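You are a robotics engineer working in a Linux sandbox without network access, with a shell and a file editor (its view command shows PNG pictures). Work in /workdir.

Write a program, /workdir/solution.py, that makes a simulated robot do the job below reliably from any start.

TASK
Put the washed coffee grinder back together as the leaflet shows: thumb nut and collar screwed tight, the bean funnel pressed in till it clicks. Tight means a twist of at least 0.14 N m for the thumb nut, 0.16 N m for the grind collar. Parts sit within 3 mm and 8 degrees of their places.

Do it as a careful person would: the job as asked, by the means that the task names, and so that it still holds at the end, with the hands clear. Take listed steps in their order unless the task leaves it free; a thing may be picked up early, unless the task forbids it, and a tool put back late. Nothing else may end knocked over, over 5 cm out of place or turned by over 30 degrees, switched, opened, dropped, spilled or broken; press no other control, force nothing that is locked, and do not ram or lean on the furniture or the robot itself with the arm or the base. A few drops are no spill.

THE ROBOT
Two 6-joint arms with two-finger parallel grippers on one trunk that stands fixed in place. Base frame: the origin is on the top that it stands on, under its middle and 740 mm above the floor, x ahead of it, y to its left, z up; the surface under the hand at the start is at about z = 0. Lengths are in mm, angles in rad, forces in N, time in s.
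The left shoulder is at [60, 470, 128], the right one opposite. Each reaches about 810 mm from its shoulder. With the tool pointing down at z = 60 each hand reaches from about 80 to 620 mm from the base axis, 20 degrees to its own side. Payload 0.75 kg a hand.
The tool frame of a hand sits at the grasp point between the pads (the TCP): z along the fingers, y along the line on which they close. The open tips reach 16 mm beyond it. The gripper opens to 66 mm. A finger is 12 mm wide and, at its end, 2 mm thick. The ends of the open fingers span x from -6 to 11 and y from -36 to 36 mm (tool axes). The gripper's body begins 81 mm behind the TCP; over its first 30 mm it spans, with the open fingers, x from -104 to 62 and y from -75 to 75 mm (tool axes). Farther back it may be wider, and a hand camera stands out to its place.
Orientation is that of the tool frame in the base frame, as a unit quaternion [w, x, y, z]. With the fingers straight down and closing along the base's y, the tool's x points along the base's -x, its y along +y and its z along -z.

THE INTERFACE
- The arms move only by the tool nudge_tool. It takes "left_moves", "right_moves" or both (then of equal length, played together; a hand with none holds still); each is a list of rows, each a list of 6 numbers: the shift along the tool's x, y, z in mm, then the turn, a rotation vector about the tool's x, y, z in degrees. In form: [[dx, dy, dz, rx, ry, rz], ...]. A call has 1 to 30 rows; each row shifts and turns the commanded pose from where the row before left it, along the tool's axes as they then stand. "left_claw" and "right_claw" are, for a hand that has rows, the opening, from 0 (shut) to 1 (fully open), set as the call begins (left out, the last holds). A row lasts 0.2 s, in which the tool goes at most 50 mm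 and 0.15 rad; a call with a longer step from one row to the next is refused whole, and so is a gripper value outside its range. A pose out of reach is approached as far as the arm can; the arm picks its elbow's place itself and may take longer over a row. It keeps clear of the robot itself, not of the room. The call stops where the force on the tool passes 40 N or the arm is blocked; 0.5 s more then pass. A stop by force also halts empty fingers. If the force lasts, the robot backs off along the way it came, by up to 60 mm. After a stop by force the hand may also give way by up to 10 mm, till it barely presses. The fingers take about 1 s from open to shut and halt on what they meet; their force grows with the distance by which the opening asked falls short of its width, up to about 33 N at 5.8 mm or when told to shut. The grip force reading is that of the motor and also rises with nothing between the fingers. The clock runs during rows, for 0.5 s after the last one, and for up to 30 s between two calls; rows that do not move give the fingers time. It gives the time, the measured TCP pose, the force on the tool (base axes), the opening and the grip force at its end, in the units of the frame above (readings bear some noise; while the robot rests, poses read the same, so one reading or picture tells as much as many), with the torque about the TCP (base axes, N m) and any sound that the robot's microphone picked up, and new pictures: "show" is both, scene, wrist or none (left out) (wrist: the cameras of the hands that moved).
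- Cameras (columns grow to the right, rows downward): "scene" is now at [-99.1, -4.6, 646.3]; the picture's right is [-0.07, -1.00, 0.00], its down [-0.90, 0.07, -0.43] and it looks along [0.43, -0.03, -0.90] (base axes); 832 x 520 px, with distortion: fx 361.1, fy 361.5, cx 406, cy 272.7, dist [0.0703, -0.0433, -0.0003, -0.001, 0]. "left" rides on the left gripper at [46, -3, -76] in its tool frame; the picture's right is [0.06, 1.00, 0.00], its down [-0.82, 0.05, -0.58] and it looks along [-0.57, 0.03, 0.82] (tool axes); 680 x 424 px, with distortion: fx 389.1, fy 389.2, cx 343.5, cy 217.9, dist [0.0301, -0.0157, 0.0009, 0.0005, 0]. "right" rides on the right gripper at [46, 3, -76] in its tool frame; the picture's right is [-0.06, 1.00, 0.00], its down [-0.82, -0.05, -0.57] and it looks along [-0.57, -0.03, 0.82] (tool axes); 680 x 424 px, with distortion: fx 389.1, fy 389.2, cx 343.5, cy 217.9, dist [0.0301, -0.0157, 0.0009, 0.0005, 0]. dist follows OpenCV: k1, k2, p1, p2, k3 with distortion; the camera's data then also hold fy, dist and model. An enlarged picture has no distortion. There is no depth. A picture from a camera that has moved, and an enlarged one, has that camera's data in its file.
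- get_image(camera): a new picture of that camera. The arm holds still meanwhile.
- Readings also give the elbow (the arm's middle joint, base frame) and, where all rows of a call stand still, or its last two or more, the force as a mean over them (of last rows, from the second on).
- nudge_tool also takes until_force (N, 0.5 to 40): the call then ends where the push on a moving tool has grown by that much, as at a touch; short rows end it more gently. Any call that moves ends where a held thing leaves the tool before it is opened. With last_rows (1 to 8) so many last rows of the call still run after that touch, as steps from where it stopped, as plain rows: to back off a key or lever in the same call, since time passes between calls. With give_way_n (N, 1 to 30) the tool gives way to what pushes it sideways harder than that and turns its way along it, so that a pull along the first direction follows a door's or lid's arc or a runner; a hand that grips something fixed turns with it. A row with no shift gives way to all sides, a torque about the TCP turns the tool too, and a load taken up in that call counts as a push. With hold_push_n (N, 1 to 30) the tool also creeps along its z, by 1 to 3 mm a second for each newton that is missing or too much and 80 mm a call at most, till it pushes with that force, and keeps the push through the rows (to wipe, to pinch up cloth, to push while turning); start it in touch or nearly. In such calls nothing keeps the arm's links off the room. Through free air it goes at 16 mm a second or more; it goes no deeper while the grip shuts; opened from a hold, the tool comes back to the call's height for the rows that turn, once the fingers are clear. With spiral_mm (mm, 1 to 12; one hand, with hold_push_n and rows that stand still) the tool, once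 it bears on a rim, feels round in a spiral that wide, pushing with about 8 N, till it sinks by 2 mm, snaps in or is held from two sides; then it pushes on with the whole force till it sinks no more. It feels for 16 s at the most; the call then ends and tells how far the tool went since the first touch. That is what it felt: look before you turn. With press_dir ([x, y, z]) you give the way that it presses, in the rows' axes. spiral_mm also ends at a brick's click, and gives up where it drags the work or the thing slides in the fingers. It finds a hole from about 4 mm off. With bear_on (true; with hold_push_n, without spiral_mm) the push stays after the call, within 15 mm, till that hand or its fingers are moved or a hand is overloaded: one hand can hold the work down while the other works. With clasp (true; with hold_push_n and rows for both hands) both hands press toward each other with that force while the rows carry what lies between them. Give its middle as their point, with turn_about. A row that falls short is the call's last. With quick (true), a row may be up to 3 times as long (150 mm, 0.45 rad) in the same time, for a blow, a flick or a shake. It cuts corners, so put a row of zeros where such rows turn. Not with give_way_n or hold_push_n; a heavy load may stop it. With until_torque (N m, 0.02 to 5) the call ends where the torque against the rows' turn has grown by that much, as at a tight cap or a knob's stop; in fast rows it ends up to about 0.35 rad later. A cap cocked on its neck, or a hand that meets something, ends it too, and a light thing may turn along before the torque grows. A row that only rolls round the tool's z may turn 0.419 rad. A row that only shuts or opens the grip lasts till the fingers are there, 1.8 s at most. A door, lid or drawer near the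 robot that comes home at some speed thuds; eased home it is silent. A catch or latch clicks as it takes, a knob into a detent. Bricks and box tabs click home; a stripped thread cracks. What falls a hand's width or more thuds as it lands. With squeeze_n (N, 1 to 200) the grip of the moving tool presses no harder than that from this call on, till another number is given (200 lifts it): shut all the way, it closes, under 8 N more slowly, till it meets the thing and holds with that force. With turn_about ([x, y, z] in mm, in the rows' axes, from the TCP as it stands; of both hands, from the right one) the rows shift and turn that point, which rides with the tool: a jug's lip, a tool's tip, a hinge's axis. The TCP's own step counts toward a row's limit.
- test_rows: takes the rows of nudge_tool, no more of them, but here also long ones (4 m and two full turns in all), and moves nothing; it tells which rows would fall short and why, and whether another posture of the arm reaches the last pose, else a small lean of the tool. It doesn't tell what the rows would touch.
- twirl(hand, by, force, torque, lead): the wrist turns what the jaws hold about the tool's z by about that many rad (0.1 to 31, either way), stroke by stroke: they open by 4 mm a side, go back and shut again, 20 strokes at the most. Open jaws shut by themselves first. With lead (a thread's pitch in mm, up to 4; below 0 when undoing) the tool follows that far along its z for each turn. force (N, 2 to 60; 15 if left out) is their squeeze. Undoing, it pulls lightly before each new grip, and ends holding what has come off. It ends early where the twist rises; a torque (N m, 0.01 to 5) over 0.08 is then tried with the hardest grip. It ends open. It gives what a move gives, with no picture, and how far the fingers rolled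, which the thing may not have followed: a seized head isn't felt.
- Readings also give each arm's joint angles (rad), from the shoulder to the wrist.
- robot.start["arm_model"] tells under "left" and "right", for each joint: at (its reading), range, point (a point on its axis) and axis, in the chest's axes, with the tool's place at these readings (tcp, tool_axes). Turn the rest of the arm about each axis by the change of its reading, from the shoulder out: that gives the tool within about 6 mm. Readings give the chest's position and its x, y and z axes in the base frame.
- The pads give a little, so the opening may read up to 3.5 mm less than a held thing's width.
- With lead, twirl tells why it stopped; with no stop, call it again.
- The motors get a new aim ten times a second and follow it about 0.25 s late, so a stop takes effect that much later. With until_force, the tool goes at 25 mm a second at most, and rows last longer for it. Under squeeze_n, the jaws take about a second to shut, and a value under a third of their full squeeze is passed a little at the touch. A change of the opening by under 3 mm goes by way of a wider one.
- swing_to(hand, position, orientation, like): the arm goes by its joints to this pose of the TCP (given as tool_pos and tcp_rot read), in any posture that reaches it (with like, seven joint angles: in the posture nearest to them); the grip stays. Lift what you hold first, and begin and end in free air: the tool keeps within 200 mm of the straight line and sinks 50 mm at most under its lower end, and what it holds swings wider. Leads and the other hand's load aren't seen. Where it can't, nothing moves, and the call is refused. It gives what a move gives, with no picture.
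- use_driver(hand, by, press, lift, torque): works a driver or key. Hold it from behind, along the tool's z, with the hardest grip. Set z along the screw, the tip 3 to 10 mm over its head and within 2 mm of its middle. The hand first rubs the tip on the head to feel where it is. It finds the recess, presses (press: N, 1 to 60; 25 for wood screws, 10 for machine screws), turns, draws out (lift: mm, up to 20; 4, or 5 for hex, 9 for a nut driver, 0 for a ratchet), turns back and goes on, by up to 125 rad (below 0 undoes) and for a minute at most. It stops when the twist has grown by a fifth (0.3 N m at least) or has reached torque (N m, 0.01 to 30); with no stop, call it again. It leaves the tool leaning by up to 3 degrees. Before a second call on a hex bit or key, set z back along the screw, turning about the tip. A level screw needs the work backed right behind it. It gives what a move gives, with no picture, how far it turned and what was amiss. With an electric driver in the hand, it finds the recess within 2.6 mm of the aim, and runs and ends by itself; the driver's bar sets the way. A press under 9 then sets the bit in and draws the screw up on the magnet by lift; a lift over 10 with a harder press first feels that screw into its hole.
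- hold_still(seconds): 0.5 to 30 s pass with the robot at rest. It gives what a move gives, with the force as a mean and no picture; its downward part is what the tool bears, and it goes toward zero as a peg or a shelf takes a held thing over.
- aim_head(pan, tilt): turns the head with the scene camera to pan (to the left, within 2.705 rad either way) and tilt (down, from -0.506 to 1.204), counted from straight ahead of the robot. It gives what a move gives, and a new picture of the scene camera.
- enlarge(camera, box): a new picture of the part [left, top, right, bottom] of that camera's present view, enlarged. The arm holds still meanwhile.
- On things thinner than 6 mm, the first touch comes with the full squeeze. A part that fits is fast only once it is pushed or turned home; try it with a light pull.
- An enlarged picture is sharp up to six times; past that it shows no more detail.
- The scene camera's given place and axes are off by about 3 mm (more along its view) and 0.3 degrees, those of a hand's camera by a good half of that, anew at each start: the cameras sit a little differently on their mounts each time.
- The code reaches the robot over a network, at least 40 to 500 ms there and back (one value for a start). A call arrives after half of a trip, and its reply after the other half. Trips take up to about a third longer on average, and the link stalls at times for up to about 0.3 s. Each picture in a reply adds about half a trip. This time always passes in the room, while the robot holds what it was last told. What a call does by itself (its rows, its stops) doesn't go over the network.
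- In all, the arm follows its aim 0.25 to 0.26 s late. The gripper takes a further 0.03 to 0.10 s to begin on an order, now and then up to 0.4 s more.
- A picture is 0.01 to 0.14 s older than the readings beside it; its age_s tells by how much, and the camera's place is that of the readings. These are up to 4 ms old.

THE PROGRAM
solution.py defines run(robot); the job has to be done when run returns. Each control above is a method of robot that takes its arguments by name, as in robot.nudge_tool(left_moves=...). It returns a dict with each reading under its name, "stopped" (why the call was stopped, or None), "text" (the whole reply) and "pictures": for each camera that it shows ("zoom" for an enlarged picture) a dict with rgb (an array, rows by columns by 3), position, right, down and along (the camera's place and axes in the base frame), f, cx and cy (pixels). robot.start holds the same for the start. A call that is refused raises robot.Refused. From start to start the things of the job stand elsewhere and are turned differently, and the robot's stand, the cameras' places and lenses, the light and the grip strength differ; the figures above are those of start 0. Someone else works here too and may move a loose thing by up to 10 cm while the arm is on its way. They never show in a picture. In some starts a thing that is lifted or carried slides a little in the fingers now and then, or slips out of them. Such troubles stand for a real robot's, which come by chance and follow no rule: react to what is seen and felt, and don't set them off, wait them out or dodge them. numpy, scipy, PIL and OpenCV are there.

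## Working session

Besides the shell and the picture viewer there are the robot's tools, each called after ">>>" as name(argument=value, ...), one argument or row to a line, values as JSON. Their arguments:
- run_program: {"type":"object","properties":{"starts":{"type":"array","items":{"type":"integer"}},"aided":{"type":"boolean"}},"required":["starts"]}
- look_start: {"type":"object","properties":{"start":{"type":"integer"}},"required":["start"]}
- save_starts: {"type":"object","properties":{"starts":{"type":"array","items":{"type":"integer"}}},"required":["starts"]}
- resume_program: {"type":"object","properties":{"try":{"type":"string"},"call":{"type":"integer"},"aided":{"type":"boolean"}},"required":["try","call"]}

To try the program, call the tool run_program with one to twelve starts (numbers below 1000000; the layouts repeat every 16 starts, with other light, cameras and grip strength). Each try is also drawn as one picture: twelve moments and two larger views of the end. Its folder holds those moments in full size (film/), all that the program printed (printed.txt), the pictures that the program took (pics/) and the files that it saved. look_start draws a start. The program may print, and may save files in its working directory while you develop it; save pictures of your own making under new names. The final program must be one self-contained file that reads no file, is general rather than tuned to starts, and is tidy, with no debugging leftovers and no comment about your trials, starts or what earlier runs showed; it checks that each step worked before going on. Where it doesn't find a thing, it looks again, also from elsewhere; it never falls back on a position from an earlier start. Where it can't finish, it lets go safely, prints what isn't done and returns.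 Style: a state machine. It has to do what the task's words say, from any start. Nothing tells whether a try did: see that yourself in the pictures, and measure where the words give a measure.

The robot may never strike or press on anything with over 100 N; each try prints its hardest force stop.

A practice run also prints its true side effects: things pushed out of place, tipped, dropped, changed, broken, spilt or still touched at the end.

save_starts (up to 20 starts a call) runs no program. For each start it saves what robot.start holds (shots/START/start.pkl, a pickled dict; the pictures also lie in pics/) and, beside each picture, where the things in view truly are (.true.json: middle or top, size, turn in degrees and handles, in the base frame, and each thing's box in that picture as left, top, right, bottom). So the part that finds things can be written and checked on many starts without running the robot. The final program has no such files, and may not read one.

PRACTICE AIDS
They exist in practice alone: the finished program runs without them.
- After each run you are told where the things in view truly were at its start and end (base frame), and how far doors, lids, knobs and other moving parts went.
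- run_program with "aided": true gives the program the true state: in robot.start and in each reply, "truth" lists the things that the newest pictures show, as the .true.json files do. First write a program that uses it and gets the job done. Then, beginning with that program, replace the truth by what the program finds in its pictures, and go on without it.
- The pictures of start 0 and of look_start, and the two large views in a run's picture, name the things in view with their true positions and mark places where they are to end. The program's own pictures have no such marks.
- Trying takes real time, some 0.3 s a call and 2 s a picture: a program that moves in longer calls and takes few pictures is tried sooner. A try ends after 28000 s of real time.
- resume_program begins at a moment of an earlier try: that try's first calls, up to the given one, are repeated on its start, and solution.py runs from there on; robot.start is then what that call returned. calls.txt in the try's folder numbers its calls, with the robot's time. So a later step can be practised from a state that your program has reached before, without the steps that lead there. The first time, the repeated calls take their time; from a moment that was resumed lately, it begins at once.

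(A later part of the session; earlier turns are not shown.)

```bash
cd /workdir && sed -n 1,420p src/j_job.py
```

```text
# ---------------------------------------------------------------- the job

HEAD_POSES = [(0, 0.97), (0.3, 0.85), (-0.3, 0.85)]
MOST_TROUBLES = 7
MOST_LOOKS = 12
ROLL_LIMIT = 2.85
FINGERS = (0, 0, 11)


class Job:
    """The state machine: every state is a method that returns the next one."""

    def __init__(self, robot):
        self.rig = Rig(robot)
        self.todo = list(PARTS)
        self.arm = self.rig.arms[0]
        self.uncalibrated = list(self.rig.arms)
        self.grip = self.rest = self.places = None
        self.surveyed = False
        self.looks, self.turn = 0, 0.0
        self.begin_part()

    def begin_part(self):
        self.troubles = self.attempts = 0
        self.screwed, self.tight = 0.0, False

    @property
    def part(self):
        return self.todo[0]

    def run(self):
        state = self.choose
        while state:
            try:
                state = state()
            except (Trouble, self.rig.robot.Refused) as trouble:
                print("Trouble:", trouble)
                self.troubles += 1
                state = self.recover if self.todo and self.troubles < MOST_TROUBLES + 3 else None
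        if self.todo:
            print("Not done:", ", ".join(part.name for part in self.todo))
        else:
            print("The grinder is put together.")

    def choose(self):
        if not self.todo or self.troubles >= MOST_TROUBLES:
            return self.finish
        if not self.surveyed or self.part in self.missing():
            return self.survey
        return self.inspect if self.rig.carrier[self.part] is BODY else self.plan

    def finish(self):
        for arm in self.rig.arms:
            self.park(arm)

    # Ways through the room.

    def within_reach(self, arm, tool):
        """The pose, leaning about the fingertips as far as the arm needs it to."""
        heading = arm.heading(tool[:3, 3])
        for lean in np.arange(0, 45) * DEG:
            leaning = about(apply(tool, FINGERS), lean * np.array([np.sin(heading), -np.cos(heading), 0])) @ tool
            if in_range(self.rig.joints_for(arm, leaning)):
                return leaning
        raise Trouble("a pose is out of reach")

    def travel(self, arm, tool):
        rig, load = self.rig, self.rig.held(arm)
        points = hand_points(round(arm.gap))
        if load:
            points = np.vstack([points, apply(rig.belief[load], part_points(load))])
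        room = Room(rig, arm)
        way = room.way_to(rig.joints_for(arm, tool), points)
        if way is None and room.clearance([arm.joints], points) < 30:
            rig.drive(arm, room.way_out(points), pace=8)
            way = room.way_to(rig.joints_for(arm, tool), points)
        if way is None:
            raise Trouble("there is no clear way")
        rig.drive(arm, way, pace=20 if load else 45)

    def rise(self, by, pace=12):
        self.rig.slide(self.arm, self.within_reach(self.arm, raised(self.rig.tool(self.arm), by)), pace)

    def park(self, arm):
        tool = shift(*arm.shoulder[:2], 0) @ shift(200, -50 * arm.sign, 300) @ downward(-0.2 * arm.sign)
        if norm(self.rig.tool(arm)[:3, 3] - tool[:3, 3]) > 40:
            self.travel(arm, tool)

    def use(self, arm):
        self.park(self.rig.other(arm))
        self.arm = arm

    def use_nearer_arm(self):
        place = self.rig.where(self.part)[:3, 3]
        self.use(min(self.rig.arms, key=lambda arm: norm(arm.shoulder - place)))

    # Finding out where things are.

    def missing(self):
        return [part for part in self.todo if part not in self.rig.carrier]

    def find(self, view, parts):
        find_parts(self.rig, view, parts, fallen=self.part if self.troubles else None)

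    def survey(self):
        """Looks over the whole table with the head's camera."""
        rig = self.rig
        for arm in rig.arms:
            self.park(arm)
        rig.aim_head(*HEAD_POSES[0 if BODY in rig.carrier else self.troubles % len(HEAD_POSES)])
        view = rig.wide_view(TABLE)
        if not (BODY in rig.carrier and self.follow_grinder(view) or find_body(rig, view)):
            raise Trouble("the grinder is not in sight")
        if not find_leaflet(rig, rig.overview):
            find_leaflet(rig, view)
        for part in self.todo:
            if part in rig.carrier and rig.is_gone(view, part):
                rig.forget(part)
        if self.troubles and self.part not in rig.carrier:
            find_on_seat(rig, view, self.part)
        self.find(view, self.missing())
        self.places, self.looks, self.surveyed = places_to_search(rig, view), 0, True
        return self.calibrate

    def follow_grinder(self, view):
        return self.rig.follow(view, BODY, standing(6, 3), 0.45)

    def watch_grinder(self):
        """Looks with the head's camera whether the grinder still stands where it did."""
        rig = self.rig
        view = rig.close_view(apply(rig.where(BODY), (0, 0, 70)))
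        rig.prepare(view, [BODY])
        in_sight = len(visible_edges(view, BODY.shape, rig.where(BODY))) > 220
        if in_sight and not self.follow_grinder(view) and rig.is_gone(view, BODY):
            raise Trouble("the grinder is not where it was seen")

    def calibrate(self):
        """Each hand looks at its fingers and at the grinder, to learn where it truly is."""
        if not self.uncalibrated:
            return self.seek
        rig, arm = self.rig, self.uncalibrated[0]
        self.use(arm)
        shaft = apply(rig.where(BODY), (SHAFT_X, 0, 260))
        for swing, back, gap in ((0.0, 130, FULL_GAP), (0.7 * arm.sign, 100, 36)):
            tool = shift(*shaft) @ rot_z(arm.heading(shaft) - swing) @ shift(-back, 0, 0) @ downward(0)
            beyond = max(0, norm((tool[:3, 3] - arm.shoulder)[:2]) - 490)
            tool = shift(*beyond * unit((arm.shoulder - tool[:3, 3]) * (1, 1, 0))) @ tool
            if not rig.locate(self.look_from(self.within_reach(arm, tool), gap), BODY):
                raise Trouble("the grinder is not where it was seen")
        self.uncalibrated.pop(0)
        return self.calibrate

    def seek(self):
        """Looks with a hand's camera for the parts that the head's camera did not show."""
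        rig, places = self.rig, self.places
        if not self.missing() or not len(places) or self.looks == MOST_LOOKS:
            if self.part in self.missing():
                raise Trouble("the " + self.part.name + " is not to be found")
            return self.choose
        seeds = places[::max(1, len(places) // 300)]
        gaps = norm(places[:, :2] - seeds[:, None, :2], axis=2)
        gaps = gaps[((gaps < 50) @ places[:, 3]).argmax()]
        spots, self.places = places[gaps < 80, :3], places[gaps > 40]
        self.looks += 1
        for _, arm, tool in cheapest((cost, arm, tool) for arm in rig.arms
                                     for cost, tool in Room(rig, arm).viewpoints(spots[::3], 250)[:1])[:1]:
            self.use(arm)
            view = self.look_from(tool, FULL_GAP)
            rig.locate(view, BODY)
            self.find(view, self.missing())
            rig.prepare(view)
            near = norm(self.places[:, :3] - view.pose[:3, 3], axis=1) < 380
            self.places = self.places[~(near & view.sees(self.places[:, :3]))]
        return self.seek

    def look_from(self, tool, gap):
        rig, arm = self.rig, self.arm
        if abs(arm.gap - gap) > 1:
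            rig.set_gap(arm, gap)
        self.travel(arm, tool)
        view = rig.hand_view(arm)
        rig.check_camera(arm, view)
        return view

    # Picking a part up.

    def plan(self):
        """Chooses the hand and its grip; another good one after each trouble."""
        options = Planner(self.rig, self.part).options(1.2)
        if not options:
            raise Trouble("no hand can take the " + self.part.name)
        good = [option for option in options if option[0] < options[0][0] + 1]
        _, arm, self.grip, self.rest = good[3 * self.troubles % len(good)]
        self.use(arm)
        return self.approach

    def grasp_pose(self, rise=0.0):
        return self.rig.where(self.part) @ self.grip.backed(rise)

    def viewpoint(self, near):
        """A pose from which the hand sees the part; another one after each trouble."""
        spots = apply(self.rig.where(self.part), part_points(self.part))
        options = Room(self.rig, self.arm).viewpoints(spots, 165 + self.part.radius, near)
        if not options:
            raise Trouble("the hand cannot get a view of the " + self.part.name)
        return options[min(2 * self.troubles, len(options) - 1)][1]

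    def find_anew(self, view, part):
        self.rig.forget(part)
        self.find(view, [part])
        if part not in self.rig.carrier:
            raise Trouble("the " + part.name + " is not where it was seen")

    def has_moved(self, view):
        """Finds the part in a hand's view; True if it is not as it was when the grip was chosen."""
        rig, part = self.rig, self.part
        before = rig.where(part)
        if not rig.follow(view, part, standing(6, 6 if has_heading(part, before) else 0, before)):
            self.find_anew(view, part)
        if has_fallen(before):
            rig.read_ends(view, part)
        if part.period and part is not CHUTE:
            rig.read_turn(view, part)
        change = to_twist(inv(before) @ rig.where(part))
        return norm(change[:3]) > 10 or norm(change[3:]) > 5 * DEG

    def approach(self):
        """Looks at the part and its neighbours from close by."""
        rig, arm = self.rig, self.arm
        view = self.look_from(self.viewpoint(self.grasp_pose()), self.grip.opening)
        moved = self.has_moved(view)
        for other in self.todo[1:]:
            near = other in rig.carrier and norm((rig.where(other) - rig.where(self.part))[:3, 3]) < 200
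            if near and rig.is_gone(view, other):
                self.find_anew(view, other)
                moved = True
        if moved:
            self.plan()
        return self.hover if self.arm is arm else self.approach

    def hover(self):
        """Brings the open fingers over the part, and looks once more."""
        if not self.has_moved(self.look_from(self.grasp_pose(self.grip.rise), self.grip.opening)):
            return self.take
        self.attempts += 1
        if self.attempts > 4:
            raise Trouble("the " + self.part.name + " is seen differently each time")
        return self.plan

    def gripping(self):
        return max(0.6, self.grip.hold.width - 4.5) < self.arm.gap < self.grip.hold.width + 2.5

    def take(self):
        rig, arm, part, grip = self.rig, self.arm, self.part, self.grip
        rig.settle(arm, self.grasp_pose(grip.rise - 3), PAD, level=1.2, height=3)
        rig.settle(arm, self.grasp_pose(), PAD, level=1.2, height=0.9)
        rig.bear(arm)
        rig.set_gap(arm, 0, part.squeeze)
        if not self.gripping():
            raise Trouble("the fingers did not close on the " + part.name)
        rig.hand_over(part, arm, spread([1, 0.7, 0.7], [1, 1.5, 2 if part.period else 0.01], grip.pose))
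        squared = about(PAD, 0.7 * grip.skew) @ rig.belief[part]
        centred = inv(about(PAD, 0.3 * grip.skew)) @ inv(grip.square)
        rig.belief.values[part] = shift(0, centred[1, 3] - squared[1, 3], 0) @ squared
        self.rise(30, pace=15)
        self.attempts = 0
        self.sight_part(turn=True)
        return self.carry if self.rest is None else self.set_down

    def look_in_hand(self):
        """A view of the held part, and whether it shows how the part lies between the fingers."""
        rig, arm, part = self.rig, self.arm, self.part
        view = rig.hand_view(arm)
        if not self.gripping():
            raise Trouble("the " + part.name + " is not in the hand")
        pads = inv(rig.belief[part]) @ shift(*PAD)
        rig.belief.loosen(part, spread([0.3, 0.1, 0.3], [0.2, 0.5, 0.2], pads))
        play = spread([3, 0.5, 3], [1.5, 8, 1.5], pads) + spread(0, [0, 0, 3 if part.period else 0])
        return view, rig.follow(view, part, play, 0.25)

    def sight_part(self, turn=False):
        view, seen = self.look_in_hand()
        if not seen:
            raise Trouble("the " + self.part.name + " does not lie right in the hand")
        if turn and self.part.period and self.part is not CHUTE:
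            self.rig.read_turn(view, self.part)
        return view

    def set_down(self):
        """Stands the held part on the table."""
        rig, arm, part = self.rig, self.arm, self.part
        self.travel(arm, self.within_reach(arm, raised(self.rest @ inv(rig.belief[part]), 30)))
        self.look_in_hand()
        rig.settle(arm, raised(self.rest @ inv(rig.belief[part]), 5), rig.belief[part][:3, 3], level=3, height=2)
        rig.slide(arm, raised(self.rest @ inv(rig.belief[part]), -1.5), pace=4, free=False)
        rig.set_gap(arm, self.grip.opening)
        rig.note(part, upright(rig.where(part)), standing(2 + 8 * tilt_of(self.rest), 3 if part.period else 0))
        self.rise(self.grip.rise + 15)
        if not rig.locate(rig.hand_view(arm), part):
            raise Trouble("the " + part.name + " does not stand where it was put")
        return self.choose

    # Putting it in.

    def seat_pose(self, height, x=0.0, y=0.0):
        """The tool's pose that has the held part over its seat at a height, shifted by x and y."""
        rig, part = self.rig, self.part
        return rig.where(BODY) @ shift(x, y, 0) @ part.seat_at(height, self.turn) @ inv(rig.belief[part])

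    def hold_over(self, height, x, level, within, tries):
        """Brings the held part to a height over its seat, shifted by x."""
        underside = self.rig.belief[self.part][:3, 3]
        self.rig.settle(self.arm, self.seat_pose(height, x), underside, level, within, tries, pace=8)

    def on_grinder(self):
        return inv(self.rig.where(BODY)) @ self.rig.where(self.part)

    def height(self):
        return self.on_grinder()[2, 3]

    def aside(self):
        return norm((self.on_grinder() - self.part.seat)[:2, 3])

    def carry(self):
        rig, arm, part = self.rig, self.arm, self.part
        self.watch_grinder()
        options = seat_options(Room(rig, arm, [part]), part, inv(rig.belief[part]), self.grip.hold.width)
        if not options:
            raise Trouble("the " + part.name + " cannot be put in as it is held")
        self.turn = options[0][1]
        self.travel(arm, self.seat_pose(part.approach, part.standoff))
        return self.align

    def sight_grinder(self, view):
        """Finds the grinder in a view, also by the parts put in last if it shows too little of itself."""
        seen = False
        for thing in [BODY] + PARTS[:PARTS.index(self.part)][:-3:-1]:
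            if not seen or self.doubt() > 0.5:
                seen |= self.rig.locate(view, thing, 0.45)
        return seen

    def doubt(self):
        """How far off sideways the part may be from where it is believed to be over the grinder."""
        return np.sqrt(np.linalg.eigvalsh(self.rig.belief.scatter(self.on_grinder)[:2, :2]).max())

    def sight(self):
        rig = self.rig
        seen = self.sight_grinder(self.sight_part())
        if not seen:
            rig.belief.loosen(self.arm.side, np.diag((4 * OFFSET_DRIFT) ** 2))
        if not seen or self.doubt() > 0.6:
            view = rig.close_view(rig.where(self.part)[:3, 3])
            seen |= self.sight_grinder(view)
            rig.locate(view, self.part)
        if not seen:
            raise Trouble("the grinder is not where it was seen")

    def align(self):
        """Brings the held part right over its guide, looking twice on the way down."""
        part = self.part
        self.sight()
        self.hold_over(part.approach, part.standoff, level=2, within=8, tries=3)
        self.hold_over(part.entry + 9, part.standoff, level=2, within=3, tries=2)
        self.sight()
        self.hold_over(part.entry + 5, 0, level=0.6, within=2.5, tries=8)
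        return self.insert if self.aside() < 3 else self.blocked

    def lower(self, rockings):
        """Lowers the held part toward where it is let go, rocking it where it catches."""
        rig, arm, lowest = self.rig, self.arm, self.part.release
        height, stalls = self.height(), 0
        while height > lowest + 1 and stalls <= rockings and self.aside() < 5 and not (stalls and self.is_in(2.5)):
            goal = max(lowest - 1 - stalls, height - 7)
            if stalls:
                ring = [(0.7 + 0.8 * stalls) * np.array([np.cos(a), np.sin(a)]) for a in np.arange(12) * PI / 3]
                path = [rig.joints_for(arm, self.seat_pose(goal, *aside)) for aside in ring + [(0, 0)]]
            else:
                path = rig.straight(arm, self.seat_pose(goal))
            rig.drive(arm, path, pace=4, free=False)
            before, height = height, self.height()
            stalls = 0 if before - height > 2.5 else stalls + 1

    def is_in(self, slack=3.5):
        """Whether the part has entered its guide, so that it must not be pulled out again."""
        return self.aside() < 5 and self.height() < min(self.part.release + slack, self.part.entry - 0.8)

    def insert(self):
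        rig, part = self.rig, self.part
        rig.latched &= part is not FUNNEL
        # Rocking the lid could lever the funnel out of its catch.
        self.lower(max(0, self.attempts - 1) if part is LID else 3)
        if self.needs_click() and self.aside() < 3 and (part is FUNNEL or self.height() < part.entry + 5):
            return self.click_in
        return self.let_go if self.is_in() or part is FUNNEL and rig.latched else self.blocked

    def needs_click(self):
        return self.part in (FUNNEL, GUARD, LID) and not self.rig.latched

    def click_in(self):
        """Presses the funnel, a little harder each time, till its catch is heard."""
        for depth in (3, 7, 12, 18):
            self.rig.slide(self.arm, self.seat_pose(self.height() - depth), pace=3, free=False)
            if self.rig.latched:
                return self.let_go
        self.rig.bear(self.arm)
        return self.blocked

    def blocked(self):
        self.attempts += 1
        if self.attempts > 3:
            raise Trouble("the " + self.part.name + " does not go in")
        self.rise(max(3, self.part.approach - self.height()), pace=6)
        self.rig.belief.loosen(self.part, spread(1.5, [3, 3, 3 if self.part.period else 0]))
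        self.sight_part(turn=self.attempts == 2)
        return self.carry

    def expect_seated(self):
        """Notes the part where it should be once it is in its guide and let go."""
        part, height = self.part, self.part.seat[2, 3]
        if part.thread and not self.tight:
```

```bash
cd /workdir && sed -n 420,610p src/j_job.py
```

```text
        if part.thread and not self.tight:
            height = max(height, part.release - self.screwed * part.thread.pitch)
        self.rig.note(part, part.seat_at(height), spread([0.4, 0.4, 1], [1, 1, 2 if part.period else 0]), BODY)

    def let_go(self):
        # The least pull would draw the funnel out of its catch.
        self.rig.bear(self.arm, 4 if self.part is FUNNEL else 0)
        self.rig.set_gap(self.arm, self.grip.hold.width + min(10, self.part.spare + 1))
        self.attempts, self.screwed, self.tight = 0, 0.0, False
        self.expect_seated()
        self.rise(self.grip.rise + 5, pace=8)
        return self.reach_thread if self.part.thread else self.press_seal if self.part is SEAL else self.check

    def over_shaft(self, height, ahead=0.0):
        """The tool's pose with the fingertips on the shaft's axis at a height, as upright as reach allows."""
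        tips = apply(self.rig.where(BODY), (SHAFT_X, 0, height))
        return self.within_reach(self.arm, shift(*tips) @ downward(self.arm.heading(tips)) @ shift(ahead, 0, -15.5))

    def press_seal(self):
        """Presses the seal flat into the collar with the fingertips."""
        rig, top = self.rig, SEAL.seat[2, 3] + SEAL.height
        self.use_nearer_arm()
        if not self.sight_grinder(self.look_from(self.over_shaft(top + 45, -PAD[0]), 38)):
            raise Trouble("the grinder is not where it was seen")
        rig.settle(self.arm, self.over_shaft(top + 27, -PAD[0]), FINGERS, level=1, height=3)
        rig.slide(self.arm, self.over_shaft(top - 1, -PAD[0]), pace=4, free=False)
        self.expect_seated()
        self.rise(30, pace=8)
        return self.check

    # Screwing it tight.

    def rolling_pose(self, rise=0.0):
        """The tool's pose on the screwed part's axis, wound back for a stroke."""
        rig, arm = self.rig, self.arm
        tool = self.over_shaft(self.height() + self.part.thread.tips + rise)
        return rig.tool(arm, np.r_[rig.joints_for(arm, tool)[:5], -arm.sign * ROLL_LIMIT])

    def stroke_left(self):
        return ROLL_LIMIT - self.arm.sign * self.arm.aim[5]

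    def free_run(self):
        """How far the part can surely be turned before it meets its seat."""
        part = self.part
        return 2 * PI * ((part.release - part.seat[2, 3]) / part.thread.pitch - 0.4 - self.screwed)

    def turn_part(self, by, **options):
        arm, part, before = self.arm, self.part, self.arm.joints[5]
        ran = self.rig.roll(arm, by, **options)
        turns = arm.sign * (arm.joints[5] - before) / (2 * PI)
        self.screwed += turns
        self.rig.belief.values[part] = part.seat_at(max(part.seat[2, 3], self.height() - turns * part.thread.pitch))
        return ran

    def reach_thread(self):
        """Brings the nearer hand over the part that sits on its thread."""
        rig, part = self.rig, self.part
        self.use_nearer_arm()
        self.grip = Grip(part, part.holds[0])
        view = self.look_from(self.rolling_pose(self.grip.rise), self.grip.opening)
        if not (self.sight_grinder(view) and self.sight_seated(view) and self.sits_right()):
            raise Trouble("the " + part.name + " is not on its thread")
        rig.settle(self.arm, self.rolling_pose(self.grip.rise - 3), FINGERS, level=1, height=3)
        return self.regrip

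    def regrip(self):
        rig, arm, part = self.rig, self.arm, self.part
        if self.free_run() < -6 * PI:
            self.screwed = 0.0
            raise Trouble("the " + part.name + " does not get tight")
        rig.settle(arm, self.rolling_pose(), FINGERS, level=1, height=1.5, tries=4)
        rig.bear(arm, 3 + part.thread.pitch)
        rig.set_gap(arm, 0, part.thread.squeeze)
        if not self.gripping():
            raise Trouble("the fingers did not close on the " + part.name)
        return self.screw if self.free_run() > 1 else self.tighten

    def screw(self):
        """Runs the part down its thread for one stroke."""
        stroke = min(self.stroke_left() - 0.2, self.free_run())
        return self.wind_back if self.turn_part(stroke, until_torque=self.part.thread.tight) else self.tighten

    def wind_back(self):
        self.rig.set_gap(self.arm, self.grip.hold.width + 12)
        if not self.rig.roll(self.arm, self.stroke_left() - 2 * ROLL_LIMIT):
            raise Trouble("the hand cannot turn back")
        return self.regrip

    def tighten(self):
        """Turns on step by step, till the part is felt to withstand well over the twist asked for."""
        rig, arm, tight = self.rig, self.arm, self.part.thread.tight
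        felt = [0.0, tight]
        while not (felt[-1] > 3 * tight and felt[-2] > tight) and sum(twist > 1.5 * tight for twist in felt) < 8:
            loose = felt[-1] < 0.6 * tight
            if self.stroke_left() < (0.6 if loose else 0):
                return self.wind_back
            self.turn_part(0.2 if loose else 0.04)
            felt.append(rig.twist(arm))
        print("The", self.part.name, "withstands %.2f N m." % np.median(felt[-3:]))
        self.tight = True
        rig.set_gap(arm, self.grip.hold.width + 12)
        self.expect_seated()
        self.rise(self.grip.rise + 5, pace=8)
        rig.belief.loosen(BODY, standing(0.7, 0.4))
        self.watch_grinder()
        return self.check

    # Checking, and putting right.

    def sight_seated(self, view):
        play = spread([2.5, 2.5, 7], [5, 5, 4 if self.part.period else 0])
        return self.rig.follow(view, self.part, play, self.part.clarity - 0.05)

    def sits_right(self):
        part, seated = self.part, self.part.seat[2, 3]
        highest = part.release if part.thread and not self.tight else seated
        level = tilt_of(self.on_grinder()) < 6 * DEG
        return level and self.aside() < 2.5 and seated - part.leeway < self.height() < highest + part.leeway

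    def verify(self, view):
        """Whether a hand's view shows the part in its place, with the funnel in its catch."""
        rig, part = self.rig, self.part
        if not self.sight_grinder(view):
            view = rig.close_view(rig.where(part)[:3, 3])
            self.sight_grinder(view)
        if not self.sight_seated(view):
            rig.forget(part)
            raise Trouble("the " + part.name + " is not to be seen in its place")
        return self.sits_right() and not self.needs_click()

    def check(self):
        """Looks whether the part has come to sit in its place."""
        if not self.verify(self.rig.hand_view(self.arm)):
            raise Trouble("the " + self.part.name + " does not sit right")
        return self.tick_off

    def inspect(self):
        """Takes a second look at the part on the grinder, and takes it off again if it sits badly."""
        self.use_nearer_arm()
        self.expect_seated()
        right = self.verify(self.look_from(self.viewpoint(None), FULL_GAP))
        if right and (self.tight or not self.part.thread):
            return self.tick_off
        self.tight = False
        if self.part.thread and (right or self.is_in()):
            return self.reach_thread
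        return self.press_seal if self.part is SEAL and self.aside() < 4 else self.plan

    def tick_off(self):
        print("The", self.todo.pop(0).name, "is in place.")
        self.begin_part()
        return self.choose

    def recover(self):
        """Frees the hand after a trouble, so that the table can be looked over anew."""
        rig, arm = self.rig, self.arm
        self.surveyed, self.attempts = False, 0
        for side in ("left", "right"):
            rig.belief.loosen(side, np.diag(OFFSET_DRIFT ** 2))
        part = rig.held(arm)
        if part and self.gripping():
            return self.let_go if self.is_in() else self.put_back
        rig.forget(part)
        if self.grip and rig.tool(arm)[2, 3] < 330:
            rig.set_gap(arm, max(arm.gap, self.grip.hold.width + 8))
            self.rise(self.grip.rise + 15, pace=8)
        return self.choose

    def put_back(self):
        """Chooses a free spot for the held part."""
        rig, arm, part = self.rig, self.arm, self.part
        if self.aside() < 30:
            self.rise(max(3, part.approach - self.height()), pace=4)
        planner = Planner(rig, part)
        options = cheapest(option for spot in planner.free_spots()
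                           for option in rest_options(planner.rooms[arm], self.grip, spot))
        if not options:
            raise Trouble("there is no room to put the " + part.name + " down")
        self.rest = options[0][1]
        return self.set_down


def run(robot):
    Job(robot).run()
```

```bash
cd /workdir && cat src/g_rig.py src/f_arm.py
```

```text
# ---------------------------------------------------------------- moving and looking

STILL = [0.0] * 6
HAND_BOXES = [((-32, 32), (-75, 75), (-104, -80)), ((-106, -58), (-23, 23), (-140, -90)),
              ((-62, 25), (-28, 28), (-215, -100)), ((34, 62), (-12, 12), (-102, -72))]


class Trouble(Exception):
    """A step did not go as planned."""


def rod(a, b, radius):
    """A square bar from a to b."""
    side = unit(np.cross(b - a, (0.01, 0.02, 1)))
    up = unit(np.cross(side, b - a))
    corners = np.array([side + up, side - up, -side - up, up - side]) * radius
    return Block(a + corners, b + corners, drawn=False)


class Rig:
    """The robot, and the belief about where its hands and the things truly are."""

    def __init__(self, robot):
        self.robot, self.reply = robot, robot.start
        self.arms = [Arm(side, robot.start) for side in ("left", "right")]
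        self.belief = Belief()
        self.carrier = {}
        self.latched = False
        self.lenses = {arm: View(robot.start["pictures"][arm.side]) for arm in self.arms}
        self.overview = View(robot.start["pictures"]["scene"])
        self.belief.put("scene", np.eye(4), spread([2.5, 2.5, 4], 0.35))
        for arm in self.arms:
            place = arm.jacobian(np.array([1, 0.2, 1.2, 0, 1.6, 0]))[:3] / 7
            self.belief.put(arm.side, np.zeros(6), inv(np.diag(OFFSET_SPREAD ** -2) + place.T @ place))
            mount = inv(arm.forward(arm.joints)) @ self.lenses[arm].pose
            self.belief.put((arm.side, "camera"), mount, spread(2.0, 0.22))

    def call(self, control, **arguments):
        reply = getattr(self.robot, control)(**arguments)
        if "left_tool_pos" in reply:
            self.reply = reply
            for sound in re.findall("snap|click|pop", str(reply.get("heard"))):
                self.latched = sound != "pop"
            for arm in self.arms:
                before = arm.joints
                arm.read(reply)
                self.belief.loosen(arm.side, np.diag(OFFSET_DRIFT ** 2) * norm(arm.joints - before))
        return reply

    # Poses in the room, as believed.

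    def tool(self, arm, q=None):
        return arm.forward((arm.joints if q is None else q) + self.belief[arm.side])

    def joints_for(self, arm, tool):
        return arm.inverse(tool) - self.belief[arm.side]

    def where(self, thing):
        carrier = self.carrier[thing]
        if carrier is None:
            return self.belief[thing]
        return (self.tool(carrier) if isinstance(carrier, Arm) else self.where(carrier)) @ self.belief[thing]

    def note(self, thing, at, cov, carrier=None):
        self.carrier[thing] = carrier
        self.belief.put(thing, at, cov)

    def forget(self, thing):
        self.carrier.pop(thing, None)

    def hand_over(self, thing, carrier, cov):
        """From now on a thing moves with an arm, with another thing, or (None) not at all."""
        def measure():
            if carrier is None:
                return self.where(thing)
            return inv(self.tool(carrier) if isinstance(carrier, Arm) else self.where(carrier)) @ self.where(thing)

        self.belief.derive(thing, measure, cov)
        self.carrier[thing] = carrier

    def other(self, arm):
        return self.arms[arm is self.arms[0]]

    def held(self, arm):
        return next((thing for thing, carrier in self.carrier.items() if carrier is arm), None)

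    # Moving.

    def nudge(self, arm, rows, **options):
        """Plays rows on one arm; False if the robot stopped or fell short of them."""
        reply = self.call("nudge_tool", **{arm.side + "_moves": rows}, **options)
        if not (reply["stopped"] or any("out of reach" in key for key in reply)):
            return True
        arm.halt()
        if "left the tool" in str(reply["stopped"]):
            self.forget(self.held(arm))
            raise Trouble("a part slipped out of the fingers")
        return False

    def drive(self, arm, path, pace=45, free=True):
        """Plays a path of joint angles, through free air or in touch with something."""
        start = arm.joints
        rows = arm.rows(arm.lead(path), pace) + [STILL]
        if not all(self.nudge(arm, rows[k:k + 30]) for k in range(0, len(rows), 30)):
            raise Trouble("the arm was stopped")
        if free:
            arm.learn_sag(np.abs(arm.joints - start)[:5].max())

    def straight(self, arm, goal, start=None):
        """Joint angles along the straight line of the tool to a pose."""
        start = self.tool(arm) if start is None else start
        step = to_twist(inv(start) @ goal)
        count = int(max(norm(step[:3]) / 12, norm(step[3:]) / 0.1)) + 1
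        shares = np.r_[min(0.5, 1.5 / (norm(step[:3]) + 1e-6)), np.arange(1, count + 1) / count]
        return [self.joints_for(arm, start @ from_twist(step * share)) for share in shares]

    def slide(self, arm, goal, pace=12, free=True):
        self.drive(arm, self.straight(arm, goal), pace, free)

    def bear(self, arm, depth=0.0):
        """Aims so many mm under the tool, with no push against the joints' friction that a jolt could set free."""
        arm.slid = arm.holding(self.joints_for(arm, raised(self.tool(arm), -depth)))
        if not self.nudge(arm, arm.rows([arm.slid], 4) + [STILL]):
            raise Trouble("the arm was stopped")

    def settle(self, arm, goal, point, level, height, tries=5, pace=12):
        """Moves until a point of the tool is where the pose `goal` has it."""
        for _ in range(tries):
            miss = apply(self.tool(arm), point) - apply(goal, point)
            turn = norm(to_twist(inv(goal) @ self.tool(arm))[3:])
            if norm(miss[:2]) < level and abs(miss[2]) < height and turn < 0.8 * DEG:
                break
            self.slide(arm, goal, pace)

    def roll(self, arm, by, **options):
        """Turns only the last joint, clockwise; False if the robot stopped early."""
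        count = int(abs(by) / 0.4) + 1
        ran = self.nudge(arm, [[0, 0, 0, 0, 0, by / count / DEG]] * count + [STILL] * 2, **options)
        if ran:
            arm.aim = arm.aim + (0, 0, 0, 0, 0, arm.sign * by)
            arm.slid = np.r_[arm.slid[:5], arm.holding(arm.joints)[5]]
        return ran

    def twist(self, arm):
        """The twist with which the hand turns something clockwise."""
        return -arm.forward(arm.joints)[:3, 2] @ self.reply[arm.side + "_moment"]

    def set_gap(self, arm, gap, squeeze=200):
        claw = {arm.side + "_claw": float(np.clip(gap / FULL_GAP, 0, 1))}
        if not self.nudge(arm, [STILL], squeeze_n=squeeze, **claw):
            raise Trouble("the fingers were stopped")

    # Looking.

    def hand_view(self, arm):
        self.nudge(arm, [STILL], show="wrist")
        view, q = View(self.reply["pictures"][arm.side]), arm.joints
        view.camera = lambda: self.tool(arm, q) @ self.belief[arm.side, "camera"]
        view.cover = lambda: Group((finger_cover(arm.gap), self.tool(arm, q)))
        self.belief.loosen(arm.side, np.eye(6) * 3e-4 ** 2)
        return view

    def scene_view(self, picture):
        view = View(picture)
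        given = view.pose
        view.camera = lambda: given @ self.belief["scene"]
        view.cover = lambda: Group(*[self.arm_cover(arm) for arm in self.arms], POLE)
        return view

    def aim_head(self, pan, tilt):
        self.overview = self.scene_view(self.call("aim_head", pan=pan, tilt=tilt)["pictures"]["scene"])
        return self.overview

    def enlarge(self, middle, width):
        size = np.array([self.overview.width, self.overview.height])
        half = size * width / size[0] / 2
        middle = np.clip(middle, half, size - half)
        window = np.round(np.r_[middle - half, middle + half]).astype(int).tolist()
        return self.call("enlarge", camera="scene", box=window)["pictures"]["zoom"]

    def close_view(self, point):
        """An enlarged picture of the scene around a point."""
        return self.scene_view(self.enlarge(self.overview.project(point), self.overview.width / 3.2))

    def wide_view(self, points, zoom=2.5):
        """One sharp picture of the scene around many points, put together from enlarged ones."""
        over = self.overview
        pixels = over.project(points).clip(0, (over.width, over.height))
        low, span = pixels.min(0), np.ptp(pixels, axis=0)
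        width = 1.06 * max(span[0] / 3, span[1] / 2 * over.width / over.height)
        tiles = [self.enlarge(low + span * (u, v), width) for u in (1 / 6, 1 / 2, 5 / 6) for v in (1 / 4, 3 / 4)]
        focal, (cx, cy) = zoom * over.focal[0], zoom * (over.centre - low)
        canvas = np.empty((*(zoom * span[::-1]).astype(int), 3), np.uint8)
        canvas[:] = np.median(tiles[3]["rgb"], (0, 1))
        for tile in tiles:
            scale = focal / tile["f"]
            warp = np.array([[scale, 0, cx - scale * tile["cx"]], [0, scale, cy - scale * tile["cy"]]])
            cv2.warpAffine(np.ascontiguousarray(tile["rgb"]), warp, canvas.shape[1::-1], canvas,
                           borderMode=cv2.BORDER_TRANSPARENT)
        return self.scene_view({**tiles[0], "rgb": canvas, "f": focal, "cx": cx, "cy": cy})

    def arm_cover(self, arm):
        elbow, tool = arm.links(arm.joints + self.belief[arm.side])
        hand = Group(finger_cover(arm.gap), *[box(*b, drawn=False) for b in HAND_BOXES])
        return Group((hand, tool), rod(arm.shoulder, elbow, 45),
                     rod(elbow, apply(tool, (0, 0, -HAND_LENGTH)), 40),
                     (Group(post(105, 0, 25), post(70, 0, 130)), shift(*arm.shoulder[:2], 0)))

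    def prepare(self, view, without=()):
        """Puts a view where it is believed to be, with all that may hide things in it."""
        view.pose = view.camera()
        view.blockers = [view.cover()] + [Group((thing.shape, self.where(thing)))
                                          for thing in self.carrier if thing not in without]

    def fit(self, view, shape, place, slack=0.0, turns=(0,)):
        """Fits a shape near the pose that `place` gives."""
        def measure():
            return inv(view.camera()) @ place()

        cov = self.belief.scatter(measure) + spread(0.15, 0.1) + slack
        fit = search(view, shape, place(), cov, turns=turns)
        fit.learn = lambda: self.belief.learn(measure, inv(view.pose) @ fit.pose, cov, fit.cov)
        return fit

    def match(self, view, shape, place, least):
        """Fits a shape, and learns from it if it is there."""
        fit = self.fit(view, shape, place)
        if fit.holds(least):
            fit.learn()
        return fit.holds(least)

    def locate(self, view, thing, least=None):
        self.prepare(view, [thing])
        return self.match(view, thing.shape, lambda: self.where(thing), least or thing.clarity)

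    def follow(self, view, thing, play, least=None):
        """Like locate, for a thing that may have moved by as much as the covariance `play`."""
        self.prepare(view, [thing])
        least = least or thing.clarity
        near, far = (self.fit(view, thing.shape, lambda: self.where(thing), slack) for slack in (0.0, play))
        if far.holds(least) and far.support > near.support + 0.05 and far.found() > near.found():
            self.belief.loosen(thing, play)
            near = far
        if near.holds(least):
            near.learn()
        return near.holds(least)

    def is_gone(self, view, thing):
        """Whether a view should show a thing well, and does not."""
        self.prepare(view, [thing])
        fit = self.fit(view, thing.shape, lambda: self.where(thing))
        return fit.count >= 40 and not fit.holds(0.24)

    def read_turn(self, view, part):
        """Learns how a round part with a key is turned; False if the view does not tell."""
        self.prepare(view, [part])
        turn, margin = likeliest_turn(view, part.shape, self.where(part), part.period)
        if margin > 3 and abs(turn) > 4 * DEG:
            self.belief.derive(part, lambda: self.belief[part] @ rot_z(turn), spread(0.3, [0, 0, 3]))
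            self.locate(view, part, 0.25)
        return margin > 3

    def read_ends(self, view, part):
        """Turns a lying part end for end if the view shows it better that way."""
        self.prepare(view, [part])
        middle = apply(self.where(part), (0, 0, part.height / 2))
        swap = inv(self.where(part)) @ about(middle, (0, 0, PI)) @ self.where(part)
        same, swapped = (self.fit(view, part.shape, lambda: self.where(part) @ turn, spread(2, 2))
                         for turn in (np.eye(4), swap))
        if swapped.support > same.support + 0.03:
            self.belief.derive(part, lambda: self.belief[part] @ swap, spread(1, 1))
            self.locate(view, part)

    def check_camera(self, arm, view):
        """Learns from the empty fingers how the camera sits on the hand."""
        view.pose, view.blockers = view.camera(), []
        return self.match(view, make_fingers(arm.gap), lambda: self.tool(arm), 0.45)


# ---------------------------------------------------------------- the arms
# Joints: waist, shoulder, elbow, forearm roll, wrist pitch, wrist roll.

UPPER_ARM, UPPER_BEND = np.hypot(59.55, 300), np.arctan2(59.55, 300)
FOREARM, HAND_LENGTH = 300.0, 199.7
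LAST_LINK = pose([[0, 0, 1], [0, 1, 0], [-1, 0, 0]], (HAND_LENGTH, 0, 0))
JOINT_LOW = np.array([-2.9, -1.6, 0.52, -1.6, 0.25, -2.95])
JOINT_HIGH = np.array([2.9, 1.12, 2.95, 1.6, 2.12, 2.95])
# How far a joint's reading is from the truth, and how that changes as the arm moves.
OFFSET_SPREAD = np.array([30, 20, 20, 50, 50, 50]) * 1e-3
OFFSET_DRIFT = np.array([2, 3, 3, 4, 4, 4]) * 1e-3
# How far a joint stays from its command: by friction, by the weight of each link, and by chance.
STICTION = np.array([1.7, 8, 6.3, 1.8, 2.8, 2.2]) * 1e-3
DROOP = np.array([[0, 15, 0, 0, 0, 0], [0, 7.5, 11, 0, 0, 0], [0, 4, -2.5, 0, 6.3, 0]]) * 1e-3
SAG_SPREAD = np.array([1, 10, 8, 2, 5, 2]) * 1e-3
SAG_DRIFT = np.array([2, 4, 4, 2, 3, 2]) * 1e-3
SAG_NOISE = np.array([1.5, 4, 4, 3, 4, 4]) * 1e-3


def levers(q):
    """How far the upper arm, the forearm and the hand stick out sideways, from -1 to 1."""
    return np.sin([q[1] + UPPER_BEND, q[1] + q[2], q[1] + q[2] + q[4]])


class Arm:
    """Kinematics of one arm, its last readings and the joint angles it is told to hold.

    aim: the command.  slid: the command without the push that overcomes friction.
    The robot does not tell its command, so `aim` is estimated together with the joints' sag.
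    """

    def __init__(self, side, start):
        self.side, self.sign = side, -1.0 if side == "left" else 1.0
        chest = pose(np.transpose(start["chest axes"]), start["chest position"])
        self.shoulder = apply(chest, start["arm_model"][side]["point"][1])
        self.read(start)
        self.sag, self.cov = np.zeros(6), np.diag(np.r_[SAG_SPREAD ** 2, np.zeros(6)])
        self.halt()

    def links(self, q):
        """The elbow's place and the tool's pose at these joint angles."""
        turn = rot_z(self.sign * q[0])
        lean = q[1] + UPPER_BEND
        elbow = self.shoulder + apply(turn, UPPER_ARM * np.array([np.sin(lean), 0, np.cos(lean)]))
        wrist = shift(*elbow) @ turn @ rot_y(q[1] + q[2] - PI / 2) @ shift(FOREARM, 0, 0)
        return elbow, wrist @ rot_x(self.sign * q[3]) @ rot_y(q[4]) @ rot_x(self.sign * q[5]) @ LAST_LINK

    def forward(self, q):
        return self.links(q)[1]

    def inverse(self, tool):
        """Joint angles for a tool pose; the elbow stays straight where it is out of reach."""
        wrist = tool[:3, 3] - HAND_LENGTH * tool[:3, 2] - self.shoulder
        heading = np.arctan2(wrist[1], wrist[0])
        cosine = (wrist @ wrist - UPPER_ARM ** 2 - FOREARM ** 2) / (2 * UPPER_ARM * FOREARM)
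        bend = np.arccos(np.clip(cosine, -1, 1))
        rise = (np.arctan2(wrist[2], np.hypot(wrist[0], wrist[1]))
                + np.arctan2(FOREARM * np.sin(bend), UPPER_ARM + FOREARM * np.cos(bend)))
        m = (rot_z(heading) @ rot_y(bend - rise))[:3, :3].T @ tool[:3, :3] @ LAST_LINK[:3, :3].T
        return np.array([self.sign * heading, PI / 2 - rise - UPPER_BEND, bend + UPPER_BEND,
                         self.sign * np.arctan2(m[1, 0], -m[2, 0]), np.arccos(np.clip(m[0, 0], -1, 1)),
                         self.sign * np.arctan2(m[0, 1], m[0, 2])])

    def jacobian(self, q):
        """Twists of the tool, in its own frame, for each joint."""
        back = inv(self.forward(q))
        return np.transpose([to_twist(back @ self.forward(q + d)) for d in np.eye(6) * 1e-5]) / 1e-5

    def heading(self, point):
        return np.arctan2(point[1] - self.shoulder[1], point[0] - self.shoulder[0])

    def read(self, reply):
        """Takes a reply's readings; the tool's place makes the rounded joint angles finer."""
        q = np.delete(np.array(reply[self.side + "_joint angles"], float), 2)
        tool = pose(Rotation.from_quat(np.roll(reply[self.side + "_tcp_rot"], -1)).as_matrix(),
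                    reply[self.side + "_tool_pos"])
        scale = np.repeat([0.08, 7e-4], 3)
        jac = self.jacobian(q) / scale[:, None]
        miss = to_twist(inv(self.forward(q)) @ tool) / scale
        self.joints = q + np.linalg.solve(jac.T @ jac + np.eye(6) / 6e-4 ** 2, jac.T @ miss)
        self.gap = reply[self.side + "_finger_gap"]

    def halt(self):
        """Takes in that the robot has set its command to about where the arm is."""
        self.aim, self.slid = self.joints, self.holding(self.joints)
        self.cov[6:, 6:] += spread(3.5, 1.15, self.forward(self.joints))

    def holding(self, q):
        """The command that would hold the joints at these angles if they had no friction."""
        return q + self.sag - levers(q) @ DROOP

    def learn_sag(self, moved):
        """Takes in where the joints came to rest after a move through free air."""
        to_joints = np.linalg.solve(self.jacobian(self.joints), adjoint(inv(self.forward(self.joints))))
        slope, miss = np.hstack([np.eye(6), -to_joints]), self.slid - self.holding(self.joints)
        self.cov[:6, :6] += np.diag(SAG_DRIFT ** 2 * moved + (SAG_NOISE / 3) ** 2)
        total = slope @ self.cov @ slope.T + np.diag(SAG_NOISE ** 2)
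        gain = self.cov @ slope.T @ inv(total) / max(1.0, miss @ inv(total) @ miss / 20)
        step = gain @ miss
        self.cov -= gain @ slope @ self.cov
        self.sag = self.sag + step[:6]
        self.aim, self.slid = self.aim + to_joints @ step[6:], self.slid + to_joints @ step[6:]

    def lead(self, path):
        """Commands that bring the joints along a path in spite of their sag and friction."""
        aims, aim = [], self.aim
        for q in path:
            step = self.holding(q) - self.slid
            friction = STICTION * (1, 1 + levers(q)[0], 1, 1, 1, 1)
            push = np.where(np.abs(step) > 7e-4, np.sign(step) * friction, aim - self.slid)
            self.slid = self.holding(q)
            aim = self.slid + push
            aims.append(aim)
        return aims

    def rows(self, aims, pace):
        """Rows of nudge_tool that take the command through these joint angles."""
        rows = []
        for aim in aims:
            reach = np.abs(aim - self.aim) @ [600, 600, 500, 200, 200, 0]
            step = to_twist(inv(self.forward(self.aim)) @ self.forward(aim))
            count = int(max(norm(step[:3]) / pace, norm(step[3:]) / 0.12, reach / 110)) + 1
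            while True:
                poses = [self.forward(q) for q in np.linspace(self.aim, aim, count + 1)]
                steps = np.array([to_twist(inv(a) @ b) for a, b in zip(poses, poses[1:])])
                if norm(steps[:, :3], axis=1).max() < 48 and norm(steps[:, 3:], axis=1).max() < 0.14:
                    break
                count += 1
            rows += np.c_[steps[:, :3], steps[:, 3:] / DEG].tolist()
            self.aim = aim
        return rows


def in_range(q, spare=0.0):
    return bool((q > JOINT_LOW + spare).all() and (q < JOINT_HIGH - spare).all())


def downward(yaw, lean=0.0):
    """Tool pointing down, leaning toward `yaw`, with its camera on the side away from `yaw`."""
    return rot_z(yaw) @ rot_y(-lean) @ np.diag([-1.0, 1, -1, 1])
```

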